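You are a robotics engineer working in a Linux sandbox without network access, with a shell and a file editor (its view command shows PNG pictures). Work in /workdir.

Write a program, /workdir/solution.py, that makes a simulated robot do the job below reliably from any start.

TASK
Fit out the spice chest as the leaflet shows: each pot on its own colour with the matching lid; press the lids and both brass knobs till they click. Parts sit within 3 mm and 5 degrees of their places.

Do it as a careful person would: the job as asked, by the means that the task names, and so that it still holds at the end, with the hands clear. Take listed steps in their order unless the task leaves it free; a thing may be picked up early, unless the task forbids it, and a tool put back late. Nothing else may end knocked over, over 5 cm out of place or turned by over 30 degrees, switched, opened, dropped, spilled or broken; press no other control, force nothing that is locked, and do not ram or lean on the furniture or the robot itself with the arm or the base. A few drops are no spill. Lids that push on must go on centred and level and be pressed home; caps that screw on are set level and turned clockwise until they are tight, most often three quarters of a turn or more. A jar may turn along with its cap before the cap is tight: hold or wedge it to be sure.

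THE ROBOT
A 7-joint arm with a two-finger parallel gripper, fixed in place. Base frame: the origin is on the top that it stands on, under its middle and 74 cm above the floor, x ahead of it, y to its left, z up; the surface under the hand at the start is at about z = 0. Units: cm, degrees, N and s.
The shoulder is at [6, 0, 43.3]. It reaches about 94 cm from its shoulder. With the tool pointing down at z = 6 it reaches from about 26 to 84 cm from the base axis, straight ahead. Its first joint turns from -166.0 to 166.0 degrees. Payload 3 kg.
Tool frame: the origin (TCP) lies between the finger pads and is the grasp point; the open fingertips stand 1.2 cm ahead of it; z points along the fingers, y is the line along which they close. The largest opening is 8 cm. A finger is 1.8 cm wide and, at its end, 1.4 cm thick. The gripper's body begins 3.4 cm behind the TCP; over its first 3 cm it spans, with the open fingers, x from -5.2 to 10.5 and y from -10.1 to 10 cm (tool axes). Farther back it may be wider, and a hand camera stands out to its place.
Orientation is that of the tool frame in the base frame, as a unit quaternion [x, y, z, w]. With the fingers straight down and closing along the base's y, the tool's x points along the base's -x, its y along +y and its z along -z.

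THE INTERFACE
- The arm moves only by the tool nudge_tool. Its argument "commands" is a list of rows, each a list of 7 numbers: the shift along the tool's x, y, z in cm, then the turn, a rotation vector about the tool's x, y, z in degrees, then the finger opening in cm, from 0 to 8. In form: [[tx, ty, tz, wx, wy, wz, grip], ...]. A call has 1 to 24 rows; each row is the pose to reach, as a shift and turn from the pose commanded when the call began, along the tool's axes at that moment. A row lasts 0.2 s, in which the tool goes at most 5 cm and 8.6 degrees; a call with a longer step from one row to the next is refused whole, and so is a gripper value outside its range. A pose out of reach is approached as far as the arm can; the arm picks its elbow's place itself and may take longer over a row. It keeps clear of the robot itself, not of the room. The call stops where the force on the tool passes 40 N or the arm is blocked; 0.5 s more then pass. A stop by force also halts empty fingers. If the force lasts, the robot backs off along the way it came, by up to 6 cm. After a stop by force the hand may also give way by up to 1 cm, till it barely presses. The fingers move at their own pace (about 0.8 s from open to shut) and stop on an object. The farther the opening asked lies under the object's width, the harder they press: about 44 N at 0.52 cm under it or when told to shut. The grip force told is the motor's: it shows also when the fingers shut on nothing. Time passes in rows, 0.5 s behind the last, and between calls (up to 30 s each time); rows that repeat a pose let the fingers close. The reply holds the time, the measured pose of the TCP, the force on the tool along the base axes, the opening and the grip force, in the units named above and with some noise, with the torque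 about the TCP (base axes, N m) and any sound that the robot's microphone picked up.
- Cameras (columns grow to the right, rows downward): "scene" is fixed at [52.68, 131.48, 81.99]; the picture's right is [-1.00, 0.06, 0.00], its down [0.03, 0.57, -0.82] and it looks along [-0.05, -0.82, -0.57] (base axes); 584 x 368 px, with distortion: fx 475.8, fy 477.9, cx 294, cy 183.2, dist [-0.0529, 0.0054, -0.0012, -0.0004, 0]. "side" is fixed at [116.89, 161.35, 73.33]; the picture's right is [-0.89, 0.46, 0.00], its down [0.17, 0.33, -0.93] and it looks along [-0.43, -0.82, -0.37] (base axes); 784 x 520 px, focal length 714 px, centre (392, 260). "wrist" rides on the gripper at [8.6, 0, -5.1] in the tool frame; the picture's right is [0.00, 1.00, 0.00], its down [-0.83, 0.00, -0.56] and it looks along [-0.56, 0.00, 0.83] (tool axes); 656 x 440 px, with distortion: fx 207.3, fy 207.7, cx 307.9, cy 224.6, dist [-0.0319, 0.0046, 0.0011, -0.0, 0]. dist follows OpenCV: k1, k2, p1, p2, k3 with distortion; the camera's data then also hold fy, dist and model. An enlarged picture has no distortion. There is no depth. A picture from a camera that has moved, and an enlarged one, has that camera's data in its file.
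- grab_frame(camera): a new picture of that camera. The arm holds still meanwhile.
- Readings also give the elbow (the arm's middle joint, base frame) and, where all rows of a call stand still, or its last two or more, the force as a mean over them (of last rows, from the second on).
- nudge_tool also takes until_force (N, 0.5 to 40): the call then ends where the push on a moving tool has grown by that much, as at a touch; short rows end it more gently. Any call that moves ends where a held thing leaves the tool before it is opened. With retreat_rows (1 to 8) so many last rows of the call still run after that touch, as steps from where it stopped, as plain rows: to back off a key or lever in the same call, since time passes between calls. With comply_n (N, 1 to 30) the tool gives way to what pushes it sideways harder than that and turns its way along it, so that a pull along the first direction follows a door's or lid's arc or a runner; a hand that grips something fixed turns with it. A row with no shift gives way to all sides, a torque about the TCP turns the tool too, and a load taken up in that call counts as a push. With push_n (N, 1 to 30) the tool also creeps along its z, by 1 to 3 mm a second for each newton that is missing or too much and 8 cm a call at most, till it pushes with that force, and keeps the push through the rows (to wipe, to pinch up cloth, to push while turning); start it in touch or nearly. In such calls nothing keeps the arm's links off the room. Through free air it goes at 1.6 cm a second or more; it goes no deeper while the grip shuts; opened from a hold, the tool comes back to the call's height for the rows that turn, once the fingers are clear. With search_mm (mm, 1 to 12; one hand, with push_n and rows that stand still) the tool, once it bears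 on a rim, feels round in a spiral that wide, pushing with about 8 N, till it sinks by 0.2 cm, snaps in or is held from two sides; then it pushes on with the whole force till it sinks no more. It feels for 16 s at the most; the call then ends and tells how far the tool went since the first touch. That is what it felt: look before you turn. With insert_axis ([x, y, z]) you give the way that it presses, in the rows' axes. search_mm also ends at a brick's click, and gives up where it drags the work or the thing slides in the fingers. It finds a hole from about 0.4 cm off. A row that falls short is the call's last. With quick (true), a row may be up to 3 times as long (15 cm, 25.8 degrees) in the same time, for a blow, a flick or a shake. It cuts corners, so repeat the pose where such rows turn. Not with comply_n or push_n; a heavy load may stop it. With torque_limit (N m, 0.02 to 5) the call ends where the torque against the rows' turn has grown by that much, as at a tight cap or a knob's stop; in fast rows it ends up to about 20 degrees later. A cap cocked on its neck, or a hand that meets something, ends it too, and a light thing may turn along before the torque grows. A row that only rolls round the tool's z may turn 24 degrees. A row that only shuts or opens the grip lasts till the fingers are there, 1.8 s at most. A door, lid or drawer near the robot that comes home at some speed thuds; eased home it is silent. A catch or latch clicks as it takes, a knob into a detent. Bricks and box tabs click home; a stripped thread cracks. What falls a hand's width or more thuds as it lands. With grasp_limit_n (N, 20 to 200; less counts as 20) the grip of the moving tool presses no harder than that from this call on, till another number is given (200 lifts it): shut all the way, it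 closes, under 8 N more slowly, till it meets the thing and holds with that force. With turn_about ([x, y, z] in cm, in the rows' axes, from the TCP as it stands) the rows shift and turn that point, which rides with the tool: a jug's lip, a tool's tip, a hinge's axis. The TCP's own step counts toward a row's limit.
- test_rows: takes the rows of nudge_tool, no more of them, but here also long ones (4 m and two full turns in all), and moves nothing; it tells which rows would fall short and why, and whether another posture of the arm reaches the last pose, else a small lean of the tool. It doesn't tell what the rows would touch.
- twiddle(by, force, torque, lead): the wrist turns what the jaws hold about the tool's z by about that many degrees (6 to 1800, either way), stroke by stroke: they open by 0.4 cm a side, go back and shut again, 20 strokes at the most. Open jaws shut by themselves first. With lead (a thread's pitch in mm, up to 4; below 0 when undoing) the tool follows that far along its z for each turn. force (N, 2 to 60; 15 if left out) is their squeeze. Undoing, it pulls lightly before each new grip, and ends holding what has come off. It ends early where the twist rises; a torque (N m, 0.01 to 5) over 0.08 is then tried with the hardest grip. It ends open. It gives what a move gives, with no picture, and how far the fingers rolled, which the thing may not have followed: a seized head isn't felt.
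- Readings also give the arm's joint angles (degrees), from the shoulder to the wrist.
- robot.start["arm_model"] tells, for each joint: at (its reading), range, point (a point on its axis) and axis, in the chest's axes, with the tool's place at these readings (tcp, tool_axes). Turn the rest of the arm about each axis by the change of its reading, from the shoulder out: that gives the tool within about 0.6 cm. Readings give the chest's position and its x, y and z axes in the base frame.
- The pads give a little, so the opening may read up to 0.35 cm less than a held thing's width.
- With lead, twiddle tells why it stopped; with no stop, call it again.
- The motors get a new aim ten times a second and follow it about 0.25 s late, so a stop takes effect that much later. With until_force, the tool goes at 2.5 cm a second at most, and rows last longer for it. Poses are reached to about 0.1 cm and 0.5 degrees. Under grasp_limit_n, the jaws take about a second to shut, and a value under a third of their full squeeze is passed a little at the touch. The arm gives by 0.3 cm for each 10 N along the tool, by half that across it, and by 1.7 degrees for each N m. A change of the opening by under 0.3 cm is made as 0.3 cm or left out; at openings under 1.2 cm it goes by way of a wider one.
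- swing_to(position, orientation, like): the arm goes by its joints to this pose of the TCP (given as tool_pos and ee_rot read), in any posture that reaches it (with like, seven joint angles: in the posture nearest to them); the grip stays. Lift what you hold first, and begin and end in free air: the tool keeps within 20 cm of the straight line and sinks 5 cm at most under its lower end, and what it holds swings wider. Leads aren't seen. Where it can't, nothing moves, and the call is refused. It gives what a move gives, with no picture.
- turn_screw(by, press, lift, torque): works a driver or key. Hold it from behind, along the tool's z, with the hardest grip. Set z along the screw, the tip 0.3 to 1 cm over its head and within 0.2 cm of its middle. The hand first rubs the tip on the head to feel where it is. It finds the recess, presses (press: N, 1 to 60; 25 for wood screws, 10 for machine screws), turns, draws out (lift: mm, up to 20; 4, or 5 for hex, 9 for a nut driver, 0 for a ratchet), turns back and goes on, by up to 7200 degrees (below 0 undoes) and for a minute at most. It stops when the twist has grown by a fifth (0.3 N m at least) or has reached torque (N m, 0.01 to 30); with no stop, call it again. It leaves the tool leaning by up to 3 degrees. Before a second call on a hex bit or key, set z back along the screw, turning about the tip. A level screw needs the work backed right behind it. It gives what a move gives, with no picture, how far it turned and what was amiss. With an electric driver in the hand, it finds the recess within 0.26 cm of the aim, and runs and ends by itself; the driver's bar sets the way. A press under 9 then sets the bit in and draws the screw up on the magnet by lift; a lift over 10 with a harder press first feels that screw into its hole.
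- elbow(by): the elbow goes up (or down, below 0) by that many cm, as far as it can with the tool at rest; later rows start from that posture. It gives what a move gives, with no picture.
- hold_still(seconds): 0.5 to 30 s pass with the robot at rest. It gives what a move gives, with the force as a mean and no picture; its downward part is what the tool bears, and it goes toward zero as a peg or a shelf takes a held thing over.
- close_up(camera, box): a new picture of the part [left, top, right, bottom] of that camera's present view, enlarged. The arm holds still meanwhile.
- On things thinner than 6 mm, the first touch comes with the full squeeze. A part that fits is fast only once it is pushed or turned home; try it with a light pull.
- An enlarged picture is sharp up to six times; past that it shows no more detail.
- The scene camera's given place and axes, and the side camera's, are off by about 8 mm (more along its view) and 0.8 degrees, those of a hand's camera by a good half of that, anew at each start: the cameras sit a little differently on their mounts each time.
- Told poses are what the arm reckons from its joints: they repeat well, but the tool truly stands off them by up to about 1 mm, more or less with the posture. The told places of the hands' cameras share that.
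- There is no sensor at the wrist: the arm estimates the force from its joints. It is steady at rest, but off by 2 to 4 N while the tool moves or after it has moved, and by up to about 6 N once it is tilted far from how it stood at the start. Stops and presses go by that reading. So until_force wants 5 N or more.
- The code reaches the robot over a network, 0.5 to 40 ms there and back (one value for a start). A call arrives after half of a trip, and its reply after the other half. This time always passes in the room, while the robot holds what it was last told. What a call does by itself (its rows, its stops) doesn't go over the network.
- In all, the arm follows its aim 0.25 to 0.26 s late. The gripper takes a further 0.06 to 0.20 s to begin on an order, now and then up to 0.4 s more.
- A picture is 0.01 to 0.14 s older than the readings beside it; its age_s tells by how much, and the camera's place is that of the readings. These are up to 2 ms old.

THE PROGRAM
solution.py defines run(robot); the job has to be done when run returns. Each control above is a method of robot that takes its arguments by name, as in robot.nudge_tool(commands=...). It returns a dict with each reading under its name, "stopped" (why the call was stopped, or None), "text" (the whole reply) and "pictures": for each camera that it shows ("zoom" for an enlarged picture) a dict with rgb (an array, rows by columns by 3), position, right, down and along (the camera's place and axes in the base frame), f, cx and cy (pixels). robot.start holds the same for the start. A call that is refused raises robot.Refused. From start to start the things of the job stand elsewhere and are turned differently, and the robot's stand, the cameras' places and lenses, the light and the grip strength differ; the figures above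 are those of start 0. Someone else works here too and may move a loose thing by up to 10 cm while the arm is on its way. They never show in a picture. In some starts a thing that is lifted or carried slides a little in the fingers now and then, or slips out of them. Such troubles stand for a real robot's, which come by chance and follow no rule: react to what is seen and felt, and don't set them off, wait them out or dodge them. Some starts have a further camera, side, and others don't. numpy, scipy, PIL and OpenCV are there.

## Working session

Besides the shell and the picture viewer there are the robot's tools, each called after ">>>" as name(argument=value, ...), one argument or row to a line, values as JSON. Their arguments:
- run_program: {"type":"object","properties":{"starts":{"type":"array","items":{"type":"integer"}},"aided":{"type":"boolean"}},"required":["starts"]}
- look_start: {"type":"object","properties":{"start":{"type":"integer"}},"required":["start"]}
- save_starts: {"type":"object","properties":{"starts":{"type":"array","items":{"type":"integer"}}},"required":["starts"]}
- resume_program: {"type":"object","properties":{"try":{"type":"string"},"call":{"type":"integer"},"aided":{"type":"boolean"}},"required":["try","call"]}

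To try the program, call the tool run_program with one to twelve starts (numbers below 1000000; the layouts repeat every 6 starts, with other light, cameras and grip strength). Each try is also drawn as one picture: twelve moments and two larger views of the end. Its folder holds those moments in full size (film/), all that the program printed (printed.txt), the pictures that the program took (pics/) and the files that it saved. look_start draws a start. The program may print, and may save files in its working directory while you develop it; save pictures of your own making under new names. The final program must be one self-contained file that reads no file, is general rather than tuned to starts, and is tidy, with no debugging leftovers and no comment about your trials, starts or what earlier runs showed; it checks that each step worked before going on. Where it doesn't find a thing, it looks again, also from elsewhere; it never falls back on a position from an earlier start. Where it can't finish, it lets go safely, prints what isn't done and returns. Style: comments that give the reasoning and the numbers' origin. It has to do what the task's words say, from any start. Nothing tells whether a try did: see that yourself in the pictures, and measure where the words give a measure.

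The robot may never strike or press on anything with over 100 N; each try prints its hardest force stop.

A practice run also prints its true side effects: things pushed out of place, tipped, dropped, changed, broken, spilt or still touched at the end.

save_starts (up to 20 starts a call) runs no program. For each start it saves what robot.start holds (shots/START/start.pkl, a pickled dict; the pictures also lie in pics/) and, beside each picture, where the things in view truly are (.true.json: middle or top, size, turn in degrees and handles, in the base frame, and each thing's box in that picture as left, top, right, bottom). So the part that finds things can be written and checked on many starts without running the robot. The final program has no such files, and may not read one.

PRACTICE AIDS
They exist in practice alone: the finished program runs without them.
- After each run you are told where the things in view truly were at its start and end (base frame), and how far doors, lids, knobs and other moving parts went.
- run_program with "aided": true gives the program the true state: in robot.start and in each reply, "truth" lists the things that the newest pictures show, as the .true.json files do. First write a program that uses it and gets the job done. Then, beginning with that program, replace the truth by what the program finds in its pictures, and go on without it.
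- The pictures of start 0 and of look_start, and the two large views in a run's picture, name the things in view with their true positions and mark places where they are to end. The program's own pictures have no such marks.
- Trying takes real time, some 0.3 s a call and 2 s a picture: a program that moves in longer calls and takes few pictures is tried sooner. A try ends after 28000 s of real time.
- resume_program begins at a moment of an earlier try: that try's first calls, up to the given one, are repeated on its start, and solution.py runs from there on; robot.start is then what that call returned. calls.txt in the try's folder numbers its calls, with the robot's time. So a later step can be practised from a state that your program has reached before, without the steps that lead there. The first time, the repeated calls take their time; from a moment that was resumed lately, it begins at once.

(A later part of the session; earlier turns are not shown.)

```bash
cd /workdir && cat src/d_scene.py src/f_job.py
```

```text
# ------------------------------------------------------------------------------------- scene

# The leaflet's order of the colours, with each one's red, green and blue against a mid grey.
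COLOURS = {"brown": (0.85, 0.5, 0.35), "yellow": (1.6, 1.15, 0.2), "red": (1.4, 0.3, 0.25),
           "black": (0.35, 0.35, 0.35), "green": (0.4, 0.85, 0.35), "white": (1.7, 1.6, 1.5)}

FACES = {POT: ring(1.5, 3.0), LID: ring(1.6, 0.9)}      # where a pot's or lid's colour is read

# Where the survey looks from: bearing from the work, distance from the shoulder's axis, lean.
# Far out it keeps to the work's own bearing, since walls may stand to either side.
OUTLOOKS = [(0, 48, 22), (8, 73, 12), (-35, 38, 30), (-70, 38, 30), (25, 38, 30), (-4, 74, 8),
            (0, 36, 40), (20, 70, 15), (-45, 45, 15), (65, 38, 30)]
OUTLOOK_HEIGHT = 31                           # over the leaflet's top, which is at 27


def tint(rgb, grey=1.0):
    """Brightness and two measures of hue against a grey; a sheen shortens these, but keeps their direction."""
    red, green, blue = np.log(np.divide(rgb, grey) + 0.1)
    hue = np.array([red - green, (red + green) / 2 - blue])
    return np.r_[np.max([red, green, blue]), hue / (norm(hue) + 0.25)]


def name_colours(tints, colours):
    """The best way to give each tint another of the colours."""
    costs = [[norm(seen - tint(COLOURS[colour])) ** 2 for colour in colours] for seen in tints]
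    return [colours[column] for column in linear_sum_assignment(costs)[1]]


def read_tint(view, pose, face, grey, lightness=1.0):
    """The tint of a face against the grey round it, which takes out the light's strength and cast."""
    face, grey = (np.median(view.colours(apply(pose, edges[:, :3])), axis=0) for edges in (face, grey))
    return tint(face, (grey + 1) / lightness)


def sight_base(view, middle, span):
    """The pose that the base seems to have to a camera that may sit 2 cm off along its view."""
    found = best(fit(view, BASE, guess, FREE, 0.8)
                 for foot in (-1.8, -0.9, 0, 0.9, 1.8) for guess in guesses(view, BASE, middle, span, foot, 2))
    if found.score:
        found = fit(view, BASE, found.pose, FREE, 0.3)
    return found.pose if found.score > PLAIN and found.shown > 0.6 else None


class Scene:
    """Where the things are, and the ways of finding that out."""

    def __init__(self, arm):
        self.arm, self.camera = arm, Camera(arm)
        self.stand, self.leaflet = Thing(STAND, np.eye(4)), Thing(LEAFLET, name="leaflet")
        self.base, self.cover = Thing(BASE, name="base"), Thing(COVER, name="cover")
        self.dividers = [Thing(LONG, name="long divider"), Thing(SHORT, name="first short divider"),
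                         Thing(SHORT, name="second short divider")]
        self.pots = {colour: Thing(POT, name=f"{colour} pot") for colour in COLOURS}
        self.lids = {colour: Thing(LID, name=f"{colour} lid") for colour in COLOURS}
        self.knobs = [Thing(KNOB, name="first knob"), Thing(KNOB, name="second knob")]
        self.pins = [Thing(PIN, name="pin"), Thing(PIN, name="pin")]
        # Large things come first, so that their details aren't taken for small ones.
        self.parts = [self.cover, *self.dividers, *self.lids.values(), *self.pots.values(), *self.knobs]
        self.things = [self.stand, self.base, *self.pins, self.leaflet, *self.parts]
        self.fitted = self.base.riders = [*self.pins]
        self.bearing, self.spots = 0.0, {}
        self.tints = {}                       # of the pots and lids that are found but not yet told apart
        self.ground = []                      # points at which something has stood on the table

    def known(self, *but):
        return [thing for thing in self.things if thing.pose is not None and thing not in but]

    def missing(self):
        return [thing for thing in self.things if thing.pose is None]

    def before(self, thing):
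        """The things that may hide some of this one from the camera."""
        points, eye = thing.skin[::3], self.camera.eye
        return [other for other in self.known(thing) if other.shape.hides(other.pose, points, eye, 1.2).any()]

    def lose(self, thing):
        thing.lost_at, thing.pose = thing.middle, None
        self.tints.pop(thing, None)
        if thing in self.fitted:
            self.fitted.remove(thing)

    def lift(self, thing):
        """Notes that a thing leaves its place; a divider leaves its stretch of the rack behind."""
        thing.fallen = False
        if thing in self.fitted:
            self.fitted.remove(thing)
        elif thing.shape in DIVIDERS and tilt_of(thing.pose) < 3 and abs(thing.pose[2, 3] - RACK_FLOOR) < 0.25:
            self.things.append(Thing(RACK, raised(thing.pose, -RACK_FLOOR)))

    def free_spots(self, thing):
        """A few roomy spots of bare table, the best first. There is table between any two things that stood on it."""
        points = np.array([(first + second) / 2 for first in self.ground for second in self.ground])
        room = np.min([other.distance(points) for other in self.known(thing)], axis=0) - thing.shape.radius
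        # A leaning hand takes up some 14 cm, and the arm is most at ease 45 cm from its shoulder.
        merit = np.minimum(room, 14) - np.abs(norm(points - self.arm.shoulder, axis=1) - 45) / 3
        spots = []
        for index in np.argsort(-merit):
            if room[index] > 1.5 and all(apart(spot, frame(points[index])) > 8 for spot in spots):
                spots.append(frame(points[index]))
        return spots[:4]

    # Looking about

    def overlook(self, bearing, distance, lean):
        """Rises straight up, swings to an outlook and takes a picture there."""
        arm, bearing = self.arm, np.clip(bearing, -110, 110)       # the stand's post is at 138
        if arm.pose[2, 3] < OUTLOOK_HEIGHT - 1:
            arm.move(raised(arm.aim, OUTLOOK_HEIGHT - arm.aim[2, 3]))
        arm.swing(hand_pose(arm.shoulder + distance * toward(bearing) + OUTLOOK_HEIGHT * UP, bearing, lean))
        return self.camera.look()

    def look_down(self, point, turn=0):
        """A picture from the outlook nearest to a point, or from that many degrees round the shoulder."""
        away = (point - self.arm.shoulder)[:2]
        distance = np.clip(norm(away), 38, 73)
        return self.overlook(heading(away) + turn, distance, np.interp(distance, (38, 73), (30, 12)))

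    def find_base(self):
        """A first sighting of the base; the search starts where the room's camera is aimed."""
        room = self.arm.robot.start["pictures"]["scene"]
        aim = room["position"] - room["along"] * room["position"][2] / room["along"][2]
        for turn, distance, lean in OUTLOOKS:
            view = self.overlook(heading(aim - self.arm.shoulder) + turn, distance, lean)
            pose = sight_base(view, view.eye, 28)
            if pose is not None:
                return view, pose
        raise Trouble("the base isn't to be seen")

    def calibrate(self):
        """Looks at the base from several sides. That shows how the camera sits, and the spots' colours."""
        def add(view):
            pose = sight_base(view, self.base.middle, 3)
            if pose is not None:
                sightings.append((view, nearest(BASE, pose, self.base.pose)))
                self.base.pose = self.camera.calibrate(sightings)

        sightings = [self.find_base()]
        self.base.pose = self.camera.calibrate(sightings)
        middle = self.base.pose[:3, 3]
        self.bearing = heading(middle - self.arm.shoulder)
        for turn in (-18, 18):
            add(self.look_down(middle, turn))
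        for turn, lean, height in ((0, 0, 16), (-80, 20, 19), (0, 34, 17), (80, 20, 19), (160, 10, 18)):
            self.arm.swing(hand_pose(middle + height * UP, self.bearing + turn, lean))
            add(self.camera.look(self.base.skin))
        if len(sightings) < 7:
            raise Trouble("the base isn't where it was")
        tints = [np.median([read_tint(view, pose, ring(1.3, FLOOR, *spot), ring(2.3, FLOOR, *spot), 1.2)
                            for view, pose in sightings], axis=0) for spot in SPOTS]
        self.spots = dict(zip(name_colours(tints, list(COLOURS)), SPOTS))
        for pin, side in zip(self.pins, SIDES):
            pin.pose = self.base.pose @ upright(side * PIN_X, 0, WALL_TOP + TAB)

    # Finding things

    def is_free(self, thing):
        """Whether a thing could stand there without being inside a known one."""
        points = np.vstack([thing.skin, *(apply(thing.pose, solid.pose[:3, 3]) for solid in thing.shape.solids)])
        return all(other.distance(points).min() > -0.15 for other in self.known(thing)
                   if apart(thing.pose, other.pose) < thing.shape.radius + other.shape.radius)

    def enter(self, thing, pose, view):
        thing.pose = pose
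        self.ground.append(pose[:3, 3] * (1, 1, 0))
        if thing.shape in FACES:
            self.tints[thing] = read_tint(view, pose, FACES[thing.shape], ring(4.5, 0))

    def search(self, view, shape):
        """Finds missing things of one shape that stand in a picture; each is proved in an enlarged one."""
        foot = RACK_FLOOR if shape in DIVIDERS else 0
        reach, least_shown = (1.5, 0.4) if shape is LEAFLET else (0.5, 0.7)
        fits = [fit(view, shape, guess, STANDING, reach, self.known())
                for guess in guesses(view, shape, view.eye, 34, foot, 20, self.known())]
        for pose, score, shown in sorted(fits, key=lambda found: -found.score):
            wanted = [thing for thing in self.missing() if thing.shape is shape]
            if wanted and score > 0.3 and shown > least_shown and self.is_free(Thing(shape, pose)):
                close = self.camera.look(apply(pose, shape.skin))
                found = fit(close, shape, pose, others=self.known())
                if found.score > PLAIN:
                    self.enter(wanted[0], found.pose, close)

    def see_fallen(self, view, thing):
        found = fit_fallen(view, thing.shape, thing.pose, self.before(thing))
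        in_rack = any(other.shape is RACK and other.distance([thing.middle * (1, 1, 0)])[0] < 0.5 for other in self.things)
        return found._replace(pose=at_rest(thing.shape, found.pose, view.eye, RACK_FLOOR * in_rack))

    def search_fallen(self, shape, middle):
        """The best fit of a shape that lies any way up within 9 cm of a point, on the table or on other things."""
        known = self.known()
        spots = np.array([middle + shift + floor * UP for shift in around(6, 5.7) for floor in (0, 2.5, 5, 7.5)])
        borne = np.min([thing.distance(spots) for thing in self.known(self.stand, self.leaflet)], axis=0) < 2.5
        view = self.camera.look(middle + ring(6 + 0.7 * shape.radius, 3)[:, :3]).ignore(known)
        found = best(fit(view, shape, pose, TUMBLED, 0.6, self.before(Thing(shape, pose)))
                     for pose in fallen_guesses(view, shape, spots[borne | (spots[:, 2] == 0)], 3.3)[:30])
        if found.score > 0.35:
            thing = Thing(shape, found.pose)
            found = self.see_fallen(self.camera.look(thing.skin).ignore(known), thing)
            log('FALLEN', P(found.pose), 's%.2f v%.2f' % found[1:])
        return found

    def recover(self, thing):
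        """Looks for a thing round where it was lost, from over that place and then from beside it."""
        thing.fallen, middle = True, thing.lost_at * (1, 1, 0)
        outward = toward(heading(middle - self.arm.shoulder))
        for aside in (0, -15 * outward, 15 * toward(heading(self.base.middle - middle)), 12 * outward):
            self.review(self.look_down(middle + aside))
            found = best([])
            for shift in around(30, 15):
                if found.score < SURE:
                    found = best([found, self.search_fallen(thing.shape, middle + shift)])
            if found.score > PLAIN:
                self.enter(thing, found.pose, self.camera.look(apply(found.pose, thing.shape.skin)))
                return

    def tell_apart(self, kind):
        """Pots and lids are entered as they come; comparing them all tells best which is which."""
        colours = [colour for colour, thing in kind.items() if thing.pose is None or thing in self.tints]
        found = [(self.tints.pop(thing), thing.pose, thing.fallen) for thing in kind.values() if thing in self.tints]
        for colour in colours:
            kind[colour].pose = None
        for colour, (_, pose, fallen) in zip(name_colours([row[0] for row in found], colours) if found else (), found):
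            kind[colour].pose, kind[colour].fallen = pose, fallen

    def survey(self):
        """Looks for all that is missing, from one outlook after another."""
        for thing in self.missing():
            if thing.fallen:
                self.recover(thing)
        for turn, distance, lean in 2 * OUTLOOKS:
            if self.missing():
                view = self.overlook(self.bearing + turn, distance, lean)
                self.review(view)
                for shape in dict.fromkeys(thing.shape for thing in self.missing()):
                    self.search(view, shape)
        for thing in self.missing():
            if thing.lost_at is not None and not thing.fallen:     # it may have been knocked over
                self.recover(thing)
        self.tell_apart(self.pots)
        self.tell_apart(self.lids)
        if self.missing():
            raise Missing(f"the {self.missing()[0].name} isn't to be seen")

    # Keeping track

    def locate(self, thing, give=STANDING):
        """Corrects a thing's pose from a new picture. False if that ought to show it there, but doesn't."""
        view = self.camera.look(thing.skin)
        if thing.fallen:
            found = self.see_fallen(view, thing)
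        else:
            found = best_fit(view, thing.shape, thing.pose, give, 0.8, self.before(thing))
        if found.score > FAINT:
            thing.shift_to(found.pose)
        return found.score > FAINT or found.shown <= HIDDEN

    def review(self, view):
        """Strikes out the loose parts that a picture ought to show but doesn't."""
        for thing in self.known(*self.fitted):
            if thing in self.parts and apart(thing.pose, view.camera) < 30:
                found = fit(view, thing.shape, thing.pose, others=self.before(thing))
                if found.shown > 0.8 and found.score < FAINT and not self.locate(thing):
                    self.lose(thing)

    def confirm(self, thing):
        """Makes sure that a thing stands level in the chest, and notes exactly where."""
        if not self.locate(thing):
            thing.fallen = True
            self.lose(thing)
            raise Trouble(f"the {thing.name} doesn't sit in its place")

    def inspect(self):
        """Looks from above where the chest stands now, and whether its pots and lids still sit in it."""
        top = self.cover if self.cover in self.fitted else self.base
        view = self.look_down(top.middle)
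        found = best(fit(view, top.shape, guess, reach=0.8)
                     for guess in [top.pose, *guesses(view, top.shape, top.middle, 14, top.pose[2, 3], 3)])
        self.base.shift_to(nearest(top.shape, found.pose, top.pose) @ inverse(top.pose) @ self.base.pose)
        if not self.locate(top):
            raise Trouble("the chest isn't where it was")
        closed = [pot for lid in self.lids.values() for pot in lid.riders]
        for thing in [thing for thing in self.fitted if thing.shape in FACES and thing not in closed and top is self.base]:
            self.confirm(thing)


# --------------------------------------------------------------------------------------- job

class Job:
    """Works through the leaflet, always at the first step that isn't done."""

    def __init__(self, robot):
        self.troubles = (Trouble, robot.Refused)
        self.scene = Scene(Arm(robot))
        self.planner = Planner(self.scene)
        self.hand = Hand(self.scene, self.planner)
        scene = self.scene
        self.order = [*scene.dividers, *scene.pots.values(), *scene.lids.values(), scene.cover, *scene.knobs]
        self.homes = {}                       # each part's pose on the base
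        # What each lid and knob has yet to be pressed onto.
        self.unpressed = dict(zip([*scene.lids.values(), *scene.knobs], [*scene.pots.values(), *scene.pins]))
        self.silent = []                      # those that were pressed, but gave no click
        self.seatings = Counter()
        self.shaken = False                   # whether there was a trouble since the chest was last looked over

    def prepare(self):
        scene = self.scene
        scene.calibrate()
        homes = [upright(0, 0, FLOOR)] + [upright(side * PITCH / 2, 0, FLOOR, 90) for side in SIDES]
        homes += [upright(*scene.spots[colour], z) for z in (FLOOR, FLOOR + POT_HEIGHT - PLUG) for colour in COLOURS]
        homes += [upright(0, 0, WALL_TOP)] + [upright(side * PIN_X, 0, WALL_TOP + TAB) for side in SIDES]
        self.homes = dict(zip(self.order, homes))
        log('CAL', offset(np.eye(4), scene.camera.error), P(scene.base.pose))

    def seat(self, thing):
        """Where a part goes; a lid or knob follows its pot or pin."""
        seat = self.scene.base.pose @ self.homes[thing]
        if thing in self.unpressed:
            seat[:2, 3] = self.unpressed[thing].pose[:2, 3]
        return seat

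    def is_in(self, thing):
        return thing in self.scene.fitted and thing not in self.unpressed

    def is_off(self, thing, allowed):
        """Whether a pot, open or under its lid, stands off its spot. Slots and pins leave the other parts no such play."""
        return thing.shape in (POT, LID) and apart(thing.pose, self.seat(thing)) > allowed

    def next_part(self):
        """Of the 3 mm allowed, 0.8 are kept for the camera's error. A pot is centred anew three times at most."""
        return next((thing for thing in self.order
                     if not self.is_in(thing) or self.is_off(thing, 0.22) and self.seatings[thing] < 4), None)

    def put_in(self, thing):
        hand, scene, anchor = self.hand, self.scene, self.unpressed.get(thing)
        hand.take(thing, lambda: self.planner.carry(thing, self.seat(thing)))
        hand.bring_over(anchor)
        seat = self.seat(thing)
        if not anchor:
            hand.sink(seat)
        elif not hand.press_on(seat):
            log('NOTE no click')
            self.silent.append(thing)
        hand.let_go()
        thing.shift_to(seat)
        scene.confirm(thing)
        scene.fitted.append(thing)
        self.seatings[thing] += 1
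        self.unpressed.pop(thing, None)
        log('SEATED', thing.name, offset(self.seat(thing), thing.pose))
        if anchor in self.order:               # from now on a pot goes with its lid
            self.order.remove(anchor)
            thing.riders = [anchor]

    def advance(self, thing):
        """Brings a part one step nearer to its place."""
        hand, planner = self.hand, self.planner
        self.scene.survey()
        if tilt_of(thing.pose) > 4:
            hand.take(thing, lambda: planner.turn_up(thing))
            hand.set_down()
        elif thing not in self.scene.fitted and (spot := planner.stop_over(thing, self.seat(thing))) is not None:
            hand.take(thing, lambda: planner.carry(thing, spot))
            hand.set_down()
        else:
            self.put_in(thing)
            if self.next_part() is self.scene.cover:       # a last look at what the cover will shut in
                self.scene.inspect()

    def work(self):
        """Goes on till all is done, or one part has taken a dozen goes."""
        goes = Counter()
        while (thing := self.next_part()) and goes[thing] < 12:
            try:
                if self.shaken and self.homes:
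                    self.hand.free()
                    self.scene.inspect()
                    self.shaken = False
                    continue
                if not self.homes:
                    self.prepare()
                self.advance(thing)
            except self.troubles as trouble:
                log('TROUBLE', thing.name, trouble, P(self.hand.arm.pose), self.hand.arm.opening)
                print(f"{thing.name}: {trouble}")
                self.shaken = True
            goes[thing] += 1

    def leave(self):
        """Lowers whatever is still held onto what is under it, and takes the hand away."""
        hand, arm = self.hand, self.hand.arm
        if hand.holds():
            hand.feel_down(arm.pose[2, 3])
            hand.let_go()
        arm.move(raised(arm.aim, max(0, 22 - arm.pose[2, 3])))

    def report(self):
        undone = [thing.name for thing in self.order if not self.is_in(thing) or self.is_off(thing, 0.3)]
        undone += [f"{thing.name} (no click)" for thing in self.silent]
        print("Not done: " + ", ".join(undone) if undone else "The spice chest is fitted out.")


def run(robot):
    job = Job(robot)
    try:
        job.work()
    except Missing as missing:
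        print(missing)
    job.leave()
    job.report()
```

```bash
cd /workdir && cat src/e_job.py
```

```text
# ---------------------------------------------------------------------------------- handling

class Handling(NamedTuple):
    """How a kind of part is taken and put in."""
    width: float        # between the fingers
    opening: float      # of the fingers round it
    tips: float         # the fingertips' height over the part's foot
    ledges: tuple       # the heights over its seat at which it can catch on something
    slack: float        # how exactly it has to be lined up
    leans: tuple        # the hand's leans that may be used


LEANS = (0, -3, -10, 10, -20, 20, -28, 28, 35, 42, 48, 54)
HANDLING = {
    LONG: Handling(0.5, 2.0, 1.8, (2.2,), 0.04, (0,)),
    SHORT: Handling(0.5, 2.0, 1.8, (3.2, 2.2, 1.6), 0.04, (0,)),
    POT: Handling(4.8, 6.0, 3.6, (3.2,), 0.07, LEANS),
    LID: Handling(1.6, 3.0, 1.05, (0.6,), 0.05, LEANS),
    COVER: Handling(2.2, 3.8, 5.7, (4.3, 1.8), 0.08, (0, 10, -10)),
    KNOB: Handling(1.8, 3.2, 0.75, (PIN_HEIGHT,), 0.05, LEANS),
}

# Where a fallen part can be pinched: the pads' x and z on it, their line's turn about x, its width there.
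PINCHES = {POT: [(0, z, 0, 4.8) for z in (0.5, 1.8, 3.2, 4.5)], LID: [(0, 0.75, 0, 4.9), (0, 1.9, 0, 1.6)],
           KNOB: [(0, 1.2, 0, 1.8)], COVER: [(0, 6.6, 0, 2.2)],
           LONG: [(x, *across) for x in (0, -5, 5) for across in ((2.3, 0, 0.5), (1.6, 90, DIVIDER_HEIGHT))]}
# How a part may be let go on its way back to upright, as pitch and roll, the best first. From the
# small angles it tips upright by itself. A divider that lies flat has to be stood on end first.
RESTS = {POT: [(0, 0), (15, 0), (25, 0), (90, 0)], LID: [(pitch, 0) for pitch in (0, 20, 40, 55, 66, 146)],
         LONG: [(0, 0), (90, 0), (-90, 0), (0, 90), (0, -90)], COVER: [(0, 0)]}
PINCHES[SHORT], RESTS[SHORT], RESTS[KNOB] = PINCHES[LONG], RESTS[LONG], RESTS[POT]

NUDGES = [(0, 0), (2, 0), (-2, 0), (0, 2), (0, -2), (3, 3), (-3, -3), (3, -3), (-3, 3), (6, 0), (-6, 0)]
AWKWARD = 8.0           # a saving in cost that is worth setting a thing down and taking it anew
TOUCH = 9.0             # the force reading is off by up to 6 N
STAND_OFF = 7.0         # from this far back the hand camera has the grasp point in mid picture
BACK = frame((0, 0, -STAND_OFF))


class Plan(NamedTuple):
    """A way of carrying a thing."""
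    cost: float = np.inf
    grasp: np.ndarray = None        # the tool's pose on the thing
    hold: np.ndarray = None         # the thing's pose in the tool once the fingers have closed
    width: float = 0.0
    opening: float = 0.0
    watched: bool = True            # whether the camera can tell how it sits in the fingers
    seat: np.ndarray = None


def cheapest(plans):
    return min(plans, key=lambda plan: plan.cost, default=Plan())


def turns(shape, step=15):
    """The turns after which a shape looks the same."""
    return [upright(0, 0, 0, turn) for turn in range(0, 360, shape.period or step)]


def off_table(tool, opening):
    """The tool's pose, raised as far as needed to keep the fingertips just off the table."""
    tips = apply(tool, [(0.9 * x, (opening / 2 + 1.4) * y, 1.2) for x in SIDES for y in SIDES])
    return raised(tool, max(0, 0.16 - tips[:, 2].min()))


def is_handy(tool):
    """Whether the hand leans by 72 degrees at most, and by 45 at most where it rolls or dips the camera's side."""
    return tool[2, 2] < -0.3 and tool[2, 0] > -0.71 and abs(tool[2, 1]) < 0.71


class Planner:
    """Chooses how to take a thing and how to turn it, so that the hand has room at both ends of the way."""

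    def __init__(self, scene):
        self.scene, self.arm = scene, scene.arm
        self.refused = []                     # tool poses that the robot says it can't reach

    def crowding(self, thing, tool, opening):
        """How hemmed in the hand is by other things; infinite where it is too near one."""
        skin = hand_shape(round(opening, 1)).skin
        points, margins = apply(tool, skin), np.where(skin[:, 2] > -3.3, 0.15, 0.45)
        gaps = [points[:, 2]] + [other.distance(points) for other in self.scene.known(thing, *thing.riders)
                                 if apart(other.pose, tool) < other.shape.radius + 16]
        nearness = np.array([(margins / np.maximum(gap, 0.01)).max() for gap in gaps])
        return nearness @ nearness if nearness.max() < 1 else np.inf

    def effort(self, thing, tool, opening):
        """The cost of working on a thing with the hand there, and of drawing back from it."""
        crowding = self.crowding(thing, tool, opening)
        if (np.isinf(crowding) or np.isinf(self.crowding(thing, tool @ BACK, opening))
                or any(norm((tool @ BACK - other @ BACK)[:, 3]) < 0.3 for other in self.refused)):
            return np.inf
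        eye = (tool @ self.scene.camera.mount)[:3, 3]
        blind = any(other.shape.hides(other.pose, [tool[:3, 3]], eye, 0) for other in self.scene.known(thing)
                    if apart(other.pose, tool) < other.shape.radius + 9)
        return 4 * crowding + 10 * blind + max(self.arm.strain(tool), self.arm.strain(tool @ BACK))

    def aimed(self, thing, plan, seats):
        """The plan, ending at the best of these seats."""
        costs = [self.effort(thing, off_table(seat @ inverse(plan.hold), plan.opening), plan.opening) for seat in seats]
        return cheapest(plan._replace(cost=plan.cost + cost, seat=seat) for cost, seat in zip(costs, seats))

    def grasps(self, thing, lean, cost):
        """The ways of taking an upright thing with that lean."""
        how, camera = HANDLING[thing.shape], self.scene.camera
        sin, cos = np.sin(np.radians(lean)), np.cos(np.radians(lean))
        # The pads' middle (0.3 past the TCP) lies on the part's axis, their lowest corner at `tips`.
        tool, rolls = hand_pose((0.3 * sin, 0, how.tips + 1.2 * cos + 0.9 * abs(sin)), 0, lean), (0,)
        if thing.shape in DIVIDERS:
            # With its end just past the camera, a divider shows exactly where that end is. Next
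            # to the leaflet the hand rolls away, and the divider leans over in its rack.
            tool[0, 3] = (camera.mount @ camera.error)[0, 3] + 0.5 - thing.shape.radius
            rolls = (0, -4, 4, -7, 7, -10, 10)
        for turn in turns(thing.shape):
            for roll in rolls:
                grasp = frame(turn=(roll, 0, 0)) @ turn @ tool
                effort = self.effort(thing, thing.pose @ grasp, how.opening)
                yield Plan(cost + abs(roll) / 4 + effort, grasp, inverse(turn @ tool), how.width, how.opening)

    def carry(self, thing, seat):
        """The best plan that brings an upright thing to a seat."""
        plan, seats = Plan(), [seat @ turn for turn in turns(thing.shape)]
        for lean in HANDLING[thing.shape].leans:
            cost = max(lean / 12, -lean / 5)               # leaning back, the camera sees things too flatly
            taking = cheapest(self.grasps(thing, lean, cost) if cost + 0.5 < plan.cost else ())
            if taking.cost < plan.cost:
                plan = cheapest([plan, self.aimed(thing, taking, seats)])
        return plan

    def stop_over(self, thing, seat):
        """A free spot on which to take a thing anew, if no grasp suits both its place and its seat."""
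        direct = self.carry(thing, seat).cost
        for spot in self.scene.free_spots(thing) if direct > AWKWARD else ():
            if max(self.carry(thing, spot).cost, self.carry(Thing(thing.shape, spot), seat).cost) + AWKWARD < direct:
                return spot
        return None

    def pinches(self, thing):
        """The ways of taking a thing that lies any way up."""
        for x, z, roll, width in PINCHES[thing.shape]:
            pads, opening = frame((x, 0, z), (roll, 0, 0)), width + 1.3
            for turn in turns(thing.shape, 30):
                for angle in range(0, 360, 6):
                    tool = off_table(thing.pose @ pads @ turn @ frame(turn=(0, angle, 0)) @ frame(-0.3 * UP), opening)
                    if is_handy(tool) and thing.distance(apply(tool, hand_shape(round(opening, 1)).skin)).min() > 0.25:
                        # Held off its middle, a thing may turn in the fingers; a rolled hand is awkward.
                        cost = np.hypot(x, z - thing.shape.height / 2) + 10 * abs(tool[2, 1]) + self.effort(thing, tool, opening)
                        yield Plan(cost, inverse(thing.pose) @ tool, inverse(tool) @ thing.pose, width, opening, False)

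    def parkings(self, thing, rest):
        """Seats on the bare table for a thing that is tipped as at this pose."""
        rest = frame((*-thing.shape.middle(rest)[:2], -thing.shape.lowest(rest))) @ rest
        return [spot @ upright(0, 0, 0, yaw) @ rest for spot in self.scene.free_spots(thing) for yaw in range(0, 360, 30)]

    def turn_up(self, thing):
        """The best plan that turns a fallen thing upright, or as far that way as the hand can lean."""
        takings = sorted((plan for plan in self.pinches(thing) if plan.cost < np.inf), key=lambda plan: plan.cost)
        for angles in RESTS[thing.shape]:
            rest = thing.shape.lying(*angles)
            seats, plans = self.parkings(thing, rest), []
            for taking in takings:
                if is_handy(rest @ taking.grasp) and taking.cost < cheapest(plans).cost:
                    plans.append(self.aimed(thing, taking, seats))
            if cheapest(plans).cost < np.inf:
                return cheapest(plans)
        return Plan()


class Hand:
    """Takes things, carries them and puts them down, watching what it holds."""

    def __init__(self, scene, planner):
        self.scene, self.planner, self.arm = scene, planner, scene.arm
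        self.load = self.plan = None
        self.hold = self.firm = None          # the load's pose in the tool: as last seen, and since it last slid

    def holds(self):
        return self.load is not None and self.arm.opening > self.plan.width / 2

    def travel(self, goal):
        """Swings the hand to a pose by the lowest way that passes well clear of everything."""
        arm, carried = self.arm, []
        if self.load:
            self.load.shift_to(arm.pose @ self.hold)
            carried = [self.load, *self.load.riders]
        things = self.scene.known(*carried)
        skin = np.vstack([arm.hand.shape.skin[::3], *(apply(inverse(arm.pose), thing.skin[::2]) for thing in carried)])

        def gaps(joints):
            points = apply(arm.forward(joints)[0], skin)
            lowest = points[:, 2].min()
            return np.array([lowest] + [thing.distance(points).min() if top + 3 > lowest else 3
                                        for thing, top in zip(things, tops)])

        def over(pose, level):
            """A posture above a pose; near the stand it lies farther out, where the arm is folded less tightly."""
            pose = raised(pose, max(0, level - pose[2, 3]))
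            outward = toward(heading(pose[:3, 3] - arm.shoulder))
            postures = (arm.posture(frame(out * outward) @ pose) for out in range(0, 20, 3))
            return next((joints for joints in postures if joints is not None and joints[3] < 158), None)

        last, tops = arm.posture(goal), [thing.skin[:, 2].max() for thing in things]
        if last is None:
            raise Trouble("it is out of reach")
        # Where the way begins or ends close to something, it only must not come much closer.
        margins = np.minimum(2.0, 0.7 * np.minimum(gaps(arm.joints), gaps(last)) - 0.1)
        for level in (0, *range(10, 40, 3)):
            way = [arm.joints, *(over(pose, level) for pose in (arm.pose, goal) if pose[2, 3] < level), last]
            if all(joints is not None for joints in way) and all(
                    (gaps(joints) > margins).all() for leg in zip(way, way[1:]) for joints in np.linspace(*leg, 25)):
                log('   way', level)
                if all(arm.swing(arm.forward(joints)[0], joints) for joints in way[1:-1]) and arm.swing(goal, last):
                    return
                raise Trouble("the arm was stopped on its way")
        raise Trouble("there is no clear way")

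    def finds(self, thing, give):
        """Looks at a thing anew, and tells whether it is still about where it was thought to be."""
        thought = thing.pose
        if not self.scene.locate(thing, give):
            self.scene.lose(thing)
        return thing.pose is not None and norm(offset(thought, thing.pose) / (1, 1, 1, 10, 10, 10)) < 0.6

    def reach_for(self, thing, make_plan):
        """Brings the open fingers round a thing, and returns the plan by which it did."""
        arm, scene = self.arm, self.scene
        for _ in range(4):
            plan = make_plan()
            if np.isinf(plan.cost):
                raise Trouble("there is no room for the hand")
            log('PLAN', thing.name, P(thing.pose), '%.1f' % plan.cost, P(plan.seat), P(plan.seat @ inverse(plan.hold)), P(thing.pose @ plan.grasp))
            arm.set_grip(plan.opening)
            self.travel(thing.pose @ plan.grasp @ BACK)
            # Someone may have moved it, or its neighbours, since it was last seen.
            tilt = tilt_of(thing.pose)
            scene.review(scene.camera.look())
            if not scene.missing() and self.finds(thing, STANDING):
                goal = off_table(thing.pose @ plan.grasp, plan.opening)
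                if not arm.can_reach(goal):
                    self.planner.refused.append(goal)
                    continue
                arm.move(goal @ frame((0, 0, -3.5)), goal, pace=0.5, until_force=12)
                if norm(offset(arm.pose, goal)[:3]) < 0.4 and self.finds(thing, NEARLY_STANDING):
                    return plan
                arm.move(goal @ BACK)
            if scene.missing() or abs(tilt_of(thing.pose) - tilt) > 8:
                raise Trouble("things aren't as they were last seen")
        raise Trouble("the fingers can't get round it")

    def take(self, thing, make_plan):
        arm = self.arm
        self.plan = self.reach_for(thing, make_plan)
        self.load, self.hold, self.firm = thing, self.plan.hold, self.plan.hold
        self.scene.lift(thing)
        arm.set_grip(0)
        self.see_hold()
        if thing.shape in DIVIDERS:            # still standing, it shows what later looks are compared with
            self.firm = self.hold
        # Low things may stand under the stand's plate, so they leave the way the hand came.
        eased = raised(arm.aim, 0.4)
        arm.move(eased, eased @ BACK if thing.middle[2] < 1.4 else raised(arm.aim, STAND_OFF), pace=1.5)
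        self.check_hold()

    def see_hold(self):
        """Looks how the load sits in the fingers, and tells whether it has slid."""
        thing, tool, camera = self.load, self.arm.pose, self.scene.camera
        if not self.holds():
            raise Trouble("it slipped out of the fingers")
        thing.shift_to(tool @ self.firm)
        if not self.plan.watched:
            return False
        if thing.shape in DIVIDERS:
            pose, slid = fit_held_divider(camera.look, thing.shape, thing.pose, camera.eye)
        else:
            pose, slid = fit_held(camera.look(thing.skin), thing.shape, thing.pose, self.scene.before(thing))
            self.firm = inverse(tool) @ pose if slid else self.firm
        thing.shift_to(pose)
        self.hold = inverse(tool) @ pose
        log('HOLD', offset(np.eye(4), self.hold @ inverse(self.plan.hold)), P(pose))
        return slid

    def check_hold(self):
        """Makes sure that the load can still be put in. How a divider has slid can't be told exactly."""
        thing, plan = self.load, self.plan
        if self.see_hold() and (thing.shape in DIVIDERS
                                or np.isinf(self.planner.effort(thing, plan.seat @ inverse(self.hold), plan.opening))):
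            raise Trouble("it has slid in the fingers")

    def bring_over(self, anchor):
        """Carries the load to above its seat, and looks where the base is, and the pot or pin if one takes it."""
        scene = self.scene
        over = raised(self.plan.seat, HANDLING[self.load.shape].ledges[0]) @ inverse(self.hold)
        self.travel(over @ BACK)
        self.check_hold()
        if not scene.locate(scene.base, NEARLY_LEVEL):
            raise Trouble("the base isn't where it was")
        if anchor in scene.pins:
            scene.locate(anchor)               # brass on brass may not show; then it goes by the base
        elif anchor:
            scene.confirm(anchor)
        self.arm.move(raised(over, self.arm.aim[2, 3] - over[2, 3]))

    def line_up(self, seat, height):
        """Brings the load, as it is seen in the fingers, upright to that height over its seat."""
        thing = self.load
        seat = nearest(thing.shape, seat, thing.pose)
        foot = thing.shape.skin[thing.shape.skin[:, 2] < 0.1]
        for _ in range(4):
            self.arm.settle(raised(seat, height) @ inverse(self.hold))
            self.check_hold()
            miss = norm((apply(seat, foot) - apply(thing.pose, foot))[:, :2], axis=1).max()
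            log('MISS %.3f' % miss, offset(thing.pose, seat))
            if miss < HANDLING[thing.shape].slack and tilt_of(thing.pose) < 1.5:
                break

    def height_over(self, seat):
        """How far the load's highest-standing part still is from its seat."""
        return (self.load.skin[:, 2] - self.load.shape.skin[:, 2]).max() - seat[2, 3]

    def feel_down(self, depth):
        """Goes down by that much, or till it touches."""
        arm, goal = self.arm, raised(self.arm.aim, -depth)
        # A stop takes 0.3 s and a touch grows by 10 N a millimetre, so the last stretch goes slowly.
        if depth < 0.9 or arm.move(raised(goal, 0.7), pace=0.2, until_force=TOUCH):
            arm.move(goal, pace=0.07, until_force=TOUCH)

    def lower(self, seat, height):
        """Lowers the load to that height over the seat, and returns the height at which it stops."""
        self.feel_down(self.load.pose[2, 3] - seat[2, 3] - height)
        self.see_hold()
        log('LEDGE', '%.1f %.2f' % (height, self.height_over(seat) - height))
        return self.height_over(seat)

    def sink(self, seat):
        """Lowers the load past each ledge. Where it catches, it is lifted and offered again a little aside."""
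        how = HANDLING[self.load.shape]
        ahead, self.arm.clicked = how.ledges, False
        for x, y in NUDGES:
            self.line_up(seat @ upright(x * how.slack, y * how.slack), ahead[0] + 0.3)
            passed = all(self.lower(seat, ledge - 0.4) < ledge - 0.15 for ledge in ahead)
            if self.arm.clicked or passed and self.lower(seat, -0.2) < 0.45:
                return
            ahead = [ledge for ledge in how.ledges if ledge < self.height_over(seat) + 0.3] or how.ledges[-1:]
            self.arm.move(raised(self.arm.aim, ahead[0] + 0.7 - self.height_over(seat)), pace=0.5)
        raise Trouble("it won't go in")

    def press_on(self, seat):
        """Sets the load on and pushes it down, harder each time. Tells whether it clicked; a push fit takes up to 25 N."""
        arm = self.arm
        for _ in range(3):
            self.sink(seat)
            for force in (16, 28, 36):
                if not arm.clicked:
                    # The arm gives by 0.3 cm for each 10 N, and eases off by itself after a stop.
                    arm.move(raised(arm.aim, -0.5 - 0.03 * force), pace=0.07, until_force=force)
            if arm.clicked:
                break
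        return arm.clicked

    def let_go(self):
        arm = self.arm
        if self.holds():
            if arm.force[2] > TOUCH:           # else the hand would spring down as the fingers open
                arm.move(raised(arm.aim, arm.force[2] / 150), pace=0.05)
            arm.set_grip(self.plan.opening)
        self.load = None
        arm.move(arm.aim @ BACK)

    def set_down(self):
        """Sets the load on the table at the plan's seat, by touch, so it doesn't matter how it hangs."""
        thing, plan = self.load, self.plan
        self.travel(raised(off_table(plan.seat @ inverse(plan.hold), plan.opening), STAND_OFF))
        self.feel_down(STAND_OFF + 0.2)
        if not self.holds():
            raise Trouble("it slipped out of the fingers")
        self.let_go()
        thing.shift_to(plan.seat)
        thing.fallen = True
        if not self.scene.locate(thing):
            self.scene.lose(thing)

    def free(self):
        """After a trouble: rises, and sets down what it still holds."""
        arm, thing = self.arm, self.load
        if thing:
            thing.shift_to(arm.pose @ self.hold)
            arm.move(raised(arm.aim, STAND_OFF * (arm.pose[2, 3] < 20)), pace=1.0)
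            if self.holds():
                self.plan = self.planner.aimed(thing, self.plan._replace(cost=0), self.planner.parkings(thing, self.plan.seat))
                if np.isinf(self.plan.cost):
                    raise Trouble("there is nowhere to set it down")
                self.set_down()
            else:
                self.load, thing.fallen = None, True
                self.scene.lose(thing)
```

```bash
cd /workdir && cat lg sh build.sh; cat dev/wrap.py; cat dev/lib.py; ls dev; ./lg 11 | grep -n "second knob" | head -8 | ./sh
```

```text
#!/bin/bash
cat $(ls -d /workdir/runs/*_start$1 | tail -1)/${2:-log.txt}
#!/bin/bash
sed -e "s/{'until_force': np.float64(\([0-9]*\)[.0-9]*)}/u\1/" -e "s/{'until_force': \([0-9]*\)[.0-9]*}/u\1/" -e 's/ as was asked; the commanded.*line,\?//' -e 's/ as was asked; the commanded *//' -e 's/ t [0-9.]* / /' -e 's/, / /g' -e 's/ M \[[^]]*\]//' | tr -s ' ' | cut -c1-${1:-150}
#!/bin/bash
# build.sh [final]
cd /workdir; cat src/*.py > solution.py; [ "$1" = final ] || cat dev/wrap.py $1 >> solution.py; python3 -m py_compile solution.py && wc -l solution.py

# ======== dev wrapper
import pickle, time, traceback, os
np.set_printoptions(precision=2, suppress=True, linewidth=220)
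def log(*a):
    with open('log.txt','a') as f: print(*a,file=f)
def P(p):
    if p is None: return 'None'
    if p[2,2]<0: return '(%.2f %.2f %.2f y%.1f l%.1f)'%(*p[:3,3],wrap(yaw_of(p)),np.degrees(np.arcsin(p[2,0])))
    return '(%.2f %.2f %.2f y%.2f t%.1f)'%(*p[:3,3],wrap(yaw_of(p)),tilt_of(p))
def _nm(s): return next((k for k,v in globals().items() if v is s),'?')
_V=[]; _F=[]
_vi=View.__init__
def _vinit(self,picture,camera,hand):
    _vi(self,picture,camera,hand); self.n=len(_V)
    _V.append(dict({k:v for k,v in picture.items() if k!='rgb'},png=cv2.imencode('.png',picture['rgb'])[1],camera=camera,tool=hand.pose,opening=_R.op))
View.__init__=_vinit
def _wrapfit(_fit):
  def fit(view,shape,pose,*a,**k):
    r=_fit(view,shape,pose,*a,**k)
    who=[f.name for f in traceback.extract_stack(limit=4)][:-1]; who=[w for w in who if w[0]!='<'][-1]
    if who=='best': who=[f.name for f in traceback.extract_stack(limit=6)[:-1] if f.name[0]!='<'][-2]
    if who=='best_fit' or who=='fit_held' and _fit.__name__=='fit' or who=='fit_fallen' and _fit.__name__!='fit': return r
    kk=dict(zip(('give','reach','others','pivot'),a),**k); kk['others']=[(_nm(o.shape),o.pose) for o in kk.get('others',())]
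    _F.append((view.n,_nm(shape),pose,kk,tuple(r),who))
    if not(who in('fit_held','fit_held_divider','search_fallen') or who in('search','sight_base') and (view.dist.any() or who=='sight_base') or who=='review' and (r[1]>.45 or r[2]<.8)): log('   fit v%d'%view.n,who,_nm(shape),P(r[0]),'s%.2f v%.2f'%r[1:],'d',offset(pose,r[0]))
    return r
  return fit
fit=_wrapfit(fit); best_fit=_wrapfit(best_fit)
class _Rob:
    def __init__(s,r): s.r=r; s.start=r.start; s.Refused=r.Refused; s.op=8; s.n=0
    def __getattr__(s,name):
        def f(**k):
            s.n+=1
            try: r=getattr(s.r,name)(**k)
            except s.Refused as e: log('  #%d REFUSED'%s.n,name,e); raise
            if 'tool_pos' in r and name not in('grab_frame','close_up'):
                s.op=r['opening']; p=frame(r['tool_pos'],Rotation.from_quat(r['ee_rot']).as_rotvec(degrees=True))
                ex={a:b for a,b in r.items() if not a.startswith(('joints allow','mean ','stop')) and a not in('stopped','text','time_s','tool_pos','ee_rot','force','moment','opening','gripper_force','joint angles','elbow','chest position','chest axes','pictures','truth')}
                log('  #%d'%s.n,name[:5],len(k.get('commands',())),{a:b for a,b in k.items() if a not in('commands','position','orientation','like')} or '',P(p),'F',r['force'],'M',r['moment'],'op',r['opening'],r['gripper_force'],'t',r['time_s'],np.round(r['joint angles']).astype(int) if name=='swing_to' else '',(r['stopped'] or '').replace('stopped in ','').replace('the force on the tool changed by as much','touch')[:44],ex or '')
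                with open('texts.txt','a') as g: print('#%d'%s.n,r['text'],file=g)
            elif name=='test_rows': log('  #%d test'%s.n,r['text'][:150])
            return r
        return f
_run=run
def run(robot):
    global _R
    _R=_Rob(robot); t=time.time()
    try: _run(_R)
    except Exception: log(traceback.format_exc()); print(traceback.format_exc().splitlines()[-1])
    log('real %.0f cpu %.0f views %d'%(time.time()-t,time.process_time(),len(_V)))
    for i in range(0,len(_V),20): pickle.dump(_V[i:i+20],open('views%03d.pkl'%i,'wb'))
    pickle.dump(_F,open('fits.pkl','wb'))
_print=print; _seen=set()
def print(*a,**k):
    if k or a not in _seen: _print(*a,**k)
    if not k: _seen.add(a)
import pickle,time,json,sys,glob
exec(''.join(open(f).read() for f in sorted(glob.glob('/workdir/src/*.py'))))
from mlib import save
np.set_printoptions(precision=2,suppress=True,linewidth=200)
def P(p):
    if p[2,2]<0: return '(%.2f %.2f %.2f y%.1f l%.1f)'%(*p[:3,3],wrap(yaw_of(p)),np.degrees(np.arcsin(p[2,0])))
    return '(%.2f %.2f %.2f y%.2f t%.1f)'%(*p[:3,3],wrap(yaw_of(p)),tilt_of(p))
def log(*a): print(*a)
View.n=0
class Run:
    def __init__(s,d):
        s.d=sorted(glob.glob(f'/workdir/runs/*_start{d}'))[-1] if '_' not in str(d) else '/workdir/runs/'+d
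        s.c={}; s.F=[] if '/019_' in s.d else pickle.load(open(s.d+'/fits.pkl','rb'))
    def view(s,n):
        k=n//20*20
        if k not in s.c: s.c[k]=pickle.load(open(s.d+'/views%03d.pkl'%k,'rb'))
        p=s.c[k][n-k]; return View(dict(p,rgb=cv2.imdecode(p['png'],1)),p['camera'],Thing(hand_shape(round(p['opening'],1)),p['tool']))
    def args(s,f): return dict(f[3],others=[Thing(globals()[a],b) for a,b in f[3]['others']])
def draw(v,items,txt='',gain=1.3):
    im=np.clip(v.rgb*gain,0,255).astype(np.uint8)
    for sh,p,t,oth in items:
        e=sh.outline(p,v.eye); e=e[v.shows(e[:,:3],oth)]
        for u in v.project(e[:,:3]): cv2.circle(im,(int(round(u[0])),int(round(u[1]))),0 if v.dist.any() else 1,(0,255,255),-1)
        cv2.putText(im,t,tuple(int(a) for a in v.project(p[:3,3])),0,.5,(255,0,255))
    cv2.putText(im,txt,(4,16),0,.6,(255,255,0),2)
    return im
base0.py
c1.py
c2.py
c3.py
c4.py
d1.py
d2.py
d3.py
e1.py
e10.py
e11.py
e12.py
e2.py
e3.py
e4.py
e5.py
e6.py
e7.py
e8.py
e9.py
ed.py
f1.py
g1.py
g2.py
k1.py
k2.py
k3.py
k4.py
l1.py
l2.py
l3.py
lib.py
m1.py
m2.py
m3.py
m4.py
m5.py
m6.py
m7.py
m8.py
m9.py
mlib.py
plantest.py
q.py
q2.py
q3.py
q4.py
r1.py
show.py
t1.py
wrap.py
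x1.py
x2.py
x20.py
x5.npy
830:PLAN second knob (6.80 -14.68 -0.00 y-0.00 t0.0) 5.6 (40.55 -37.29 0.00 y45.00 t0.0) (40.71 -37.45 2.22 y-45.0 l48.0) (6.80 -14.91 2.22 y-90.0 l48
844:TROUBLE second knob things aren't as they were last seen (6.86 -20.15 6.97 y-89.8 l48.0) 3.15
856:PLAN second knob (6.81 -14.71 -0.00 y-0.00 t0.0) 5.6 (40.55 -37.29 0.00 y45.00 t0.0) (40.71 -37.45 2.22 y-45.0 l48.0) (6.81 -14.93 2.22 y-90.0 l48
867:TROUBLE second knob things aren't as they were last seen (6.84 -20.11 6.99 y-90.1 l47.9) 3.15
879:PLAN second knob (6.79 -14.67 -0.00 y-0.00 t0.0) 5.6 (40.55 -37.29 0.00 y45.00 t0.0) (40.71 -37.45 2.22 y-45.0 l48.0) (6.79 -14.89 2.22 y-90.0 l48
890:TROUBLE second knob things aren't as they were last seen (6.88 -20.15 6.93 y-90.0 l48.0) 3.15
902:PLAN second knob (6.80 -14.67 -0.00 y-0.00 t0.0) 5.6 (40.55 -37.29 0.00 y45.00 t0.0) (40.71 -37.45 2.22 y-45.0 l48.0) (6.80 -14.89 2.22 y-90.0 l48
911:TROUBLE second knob things aren't as they were last seen (6.90 -20.18 6.92 y-90.0 l48.0) 3.15
```

```bash
cd /workdir && ./lg 11 | sed -n 828,868p | ./sh 170; cat dev/show.py
```

```text
 fit v294 locate KNOB (62.58 -20.37 4.58 y172.20 t0.0) s0.69 v1.00 d [ 0. -0.01 0. 0. -0. -0. ]
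SEATED first knob [ 0.01 -0.01 0. 0. -0. -0. ]
PLAN second knob (6.80 -14.68 -0.00 y-0.00 t0.0) 5.6 (40.55 -37.29 0.00 y45.00 t0.0) (40.71 -37.45 2.22 y-45.0 l48.0) (6.80 -14.91 2.22 y-90.0 l48.0)
 #619 nudge 1 (65.98 -20.82 13.23 y-7.8 l28.0) F [-0.6 -0.6 0.8] op 3.15 0.1 
 way 16
 #620 swing 0 (65.99 -20.79 15.96 y-7.8 l28.0) F [-1.2 0.6 0.7] op 3.15 0.1 [-17 53 0 76 -4 79 -8] 
 #621 swing 0 (32.51 -36.23 15.27 y-48.8 l37.8) F [1.2 -1.0 1.1] op 3.15 0.1 [-52 32 -2 117 -1 69 -4] 
 #622 swing 0 (6.74 -20.02 15.95 y-90.0 l48.0) F [-1.1 -2.4 1.3] op 3.15 0.1 [-86 12 -3 158 2 58 0] 
 #623 swing 0 (6.83 -20.14 6.87 y-89.9 l48.2) F [0.4 -2.3 1.5] op 3.15 0.1 [-86 31 -1 152 3 45 -1] 
 fit v295 review KNOB (6.91 -14.78 -0.00 y-0.00 t0.0) s0.42 v1.00 d [ 0.1 -0.09 -0. 0. -0. -0. ]
 fit v296 locate KNOB (6.87 -14.73 0.00 y-0.00 t0.0) s0.89 v1.00 d [ 0.07 -0.05 0. -0. -0. -0. ]
 fit v297 locate KNOB (6.87 -14.74 0.00 y-0.00 t0.0) s0.90 v1.00 d [ 0. -0.01 0. -0. -0. -0. ]
 #627 test every row is in reach
 #628 nudge 15 u12 (6.91 -14.97 2.21 y-89.9 l48.1) F [-0.4 -2.3 1.7] op 3.15 0.1 
 fit v298 locate KNOB (6.13 -14.94 -0.01 y-0.00 t0.0) s0.36 v0.82 d [-0.74 -0.2 -0.01 0.01 -0. 0. ]
 #630 nudge 3 (6.86 -20.15 6.97 y-89.8 l48.0) F [-1.6 -1.5 0.4] op 3.15 0.0 
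TROUBLE second knob things aren't as they were last seen (6.86 -20.15 6.97 y-89.8 l48.0) 3.15
 #631 nudge 9 (6.89 -20.17 31.07 y-89.9 l47.9) F [-1.0 -2.8 1.3] op 3.15 0.1 
 #632 swing 0 (50.16 -18.68 30.99 y-23.0 l24.6) F [0.7 -0.2 0.6] op 3.15 0.1 [-24 11 1 120 0 73 0] 
 fit v299 inspect COVER (50.22 -18.71 4.18 y172.39 t0.0) s0.67 v1.00 d [-0.08 -0.02 -0. -0. -0. 0.11]
 fit v299 inspect COVER (50.22 -18.71 4.18 y172.40 t0.0) s0.67 v1.00 d [ 0.21 0.02 -0. -0. -0. -0.1 ]
 fit v299 inspect COVER (47.46 -18.35 4.18 y172.50 t0.0) s0.41 v1.00 d [ 0.28 -0.04 -0. -0. 0. -0. ]
 fit v299 inspect COVER (62.11 -20.28 4.18 y172.37 t0.0) s0.30 v0.84 d [-0.24 -0.28 -0. -0. -0. -0.13]
 fit v300 locate COVER (50.22 -18.71 4.18 y172.33 t0.0) s0.85 v0.99 d [-0. -0. 0. 0. -0. -0.07]
 #635 swing 0 (50.19 -18.66 31.01 y-23.0 l22.0) F [0.5 -0.5 1.7] op 3.15 0.1 [-24 10 1 122 0 70 0] 
 #637 swing 0 (76.51 -18.81 30.96 y-15.1 l12.2) F [0.1 -0.8 -0.2] op 3.15 0.0 [-16 51 1 57 -1 84 0] 
 #639 swing 0 (26.16 -32.17 30.99 y-58.2 l30.0) F [-0.4 -1.3 1.6] op 3.15 0.1 [-55 -1 -3 136 0 74 0] 
 fit v304 search KNOB (6.81 -14.71 -0.00 y-0.00 t0.0) s0.82 v1.00 d [-0.03 -0.01 -0. -0. 0. -0. ]
PLAN second knob (6.81 -14.71 -0.00 y-0.00 t0.0) 5.6 (40.55 -37.29 0.00 y45.00 t0.0) (40.71 -37.45 2.22 y-45.0 l48.0) (6.81 -14.93 2.22 y-90.0 l48.0)
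 #642 nudge 1 (26.18 -32.17 31.00 y-58.0 l30.0) F [-0.7 -1.5 1.5] op 3.15 0.2 
 way 0
 #643 swing 0 (6.77 -20.12 6.88 y-90.3 l48.0) F [0.9 -1.8 1.3] op 3.15 0.1 [-87 31 -1 152 3 45 -1] 
 fit v305 review KNOB (6.87 -14.75 -0.00 y-0.00 t0.0) s0.45 v1.00 d [ 0.06 -0.04 -0. 0. -0. -0. ]
 fit v306 locate KNOB (6.85 -14.75 0.00 y-0.00 t0.0) s0.88 v1.00 d [ 0.04 -0.04 0. -0. 0. -0. ]
 fit v307 locate KNOB (6.85 -14.73 0.00 y-0.00 t0.0) s0.90 v1.00 d [-0. 0.02 0. -0. -0. -0. ]
 #647 test every row is in reach
 #648 nudge 15 u12 (6.85 -14.97 2.18 y-90.1 l48.0) F [-1.4 -1.9 2.0] op 3.15 0.1 
 fit v308 locate KNOB (6.86 -14.16 0.00 y-0.00 t0.0) s0.36 v0.39 d [ 0.02 0.57 0. -0. 0. -0. ]
 #650 nudge 3 (6.84 -20.11 6.99 y-90.1 l47.9) F [0.6 -0.4 0.8] op 3.15 0.0 
TROUBLE second knob things aren't as they were last seen (6.84 -20.11 6.99 y-90.1 l47.9) 3.15
 #651 nudge 9 (6.84 -20.08 30.96 y-90.0 l47.8) F [-1.2 -1.8 2.1] op 3.15 0.1 
# show.py NCOL scale start:view[,view] ...   (suffix r = raw)
from lib import *
import lib
ims=[]
for a in sys.argv[3:]:
    s,vs=a.split(':'); R=Run(s)
    for n in vs.split(','):
        raw=n.endswith('r'); n=int(n.rstrip('r')); last={}
        for f in R.F:
            if f[0]==n and f[1]!='?': last[(f[1],tuple((f[4][0][:2,3]/3).round()))]=f
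        im=draw(R.view(n),[] if raw else [(getattr(lib,f[1]),f[4][0],'%s %.2f'%(f[1],f[4][1]),R.args(f)['others']) for f in last.values()],f'{s}:{n}')
        ims.append(cv2.resize(im,None,fx=float(sys.argv[2]),fy=float(sys.argv[2]),interpolation=cv2.INTER_AREA))
save('a',ims,int(sys.argv[1]))
```

```bash
cd /workdir/dev && python3 show.py 2 0.8 11:295r,297r,298r,308r
```

```text
(no output)
```

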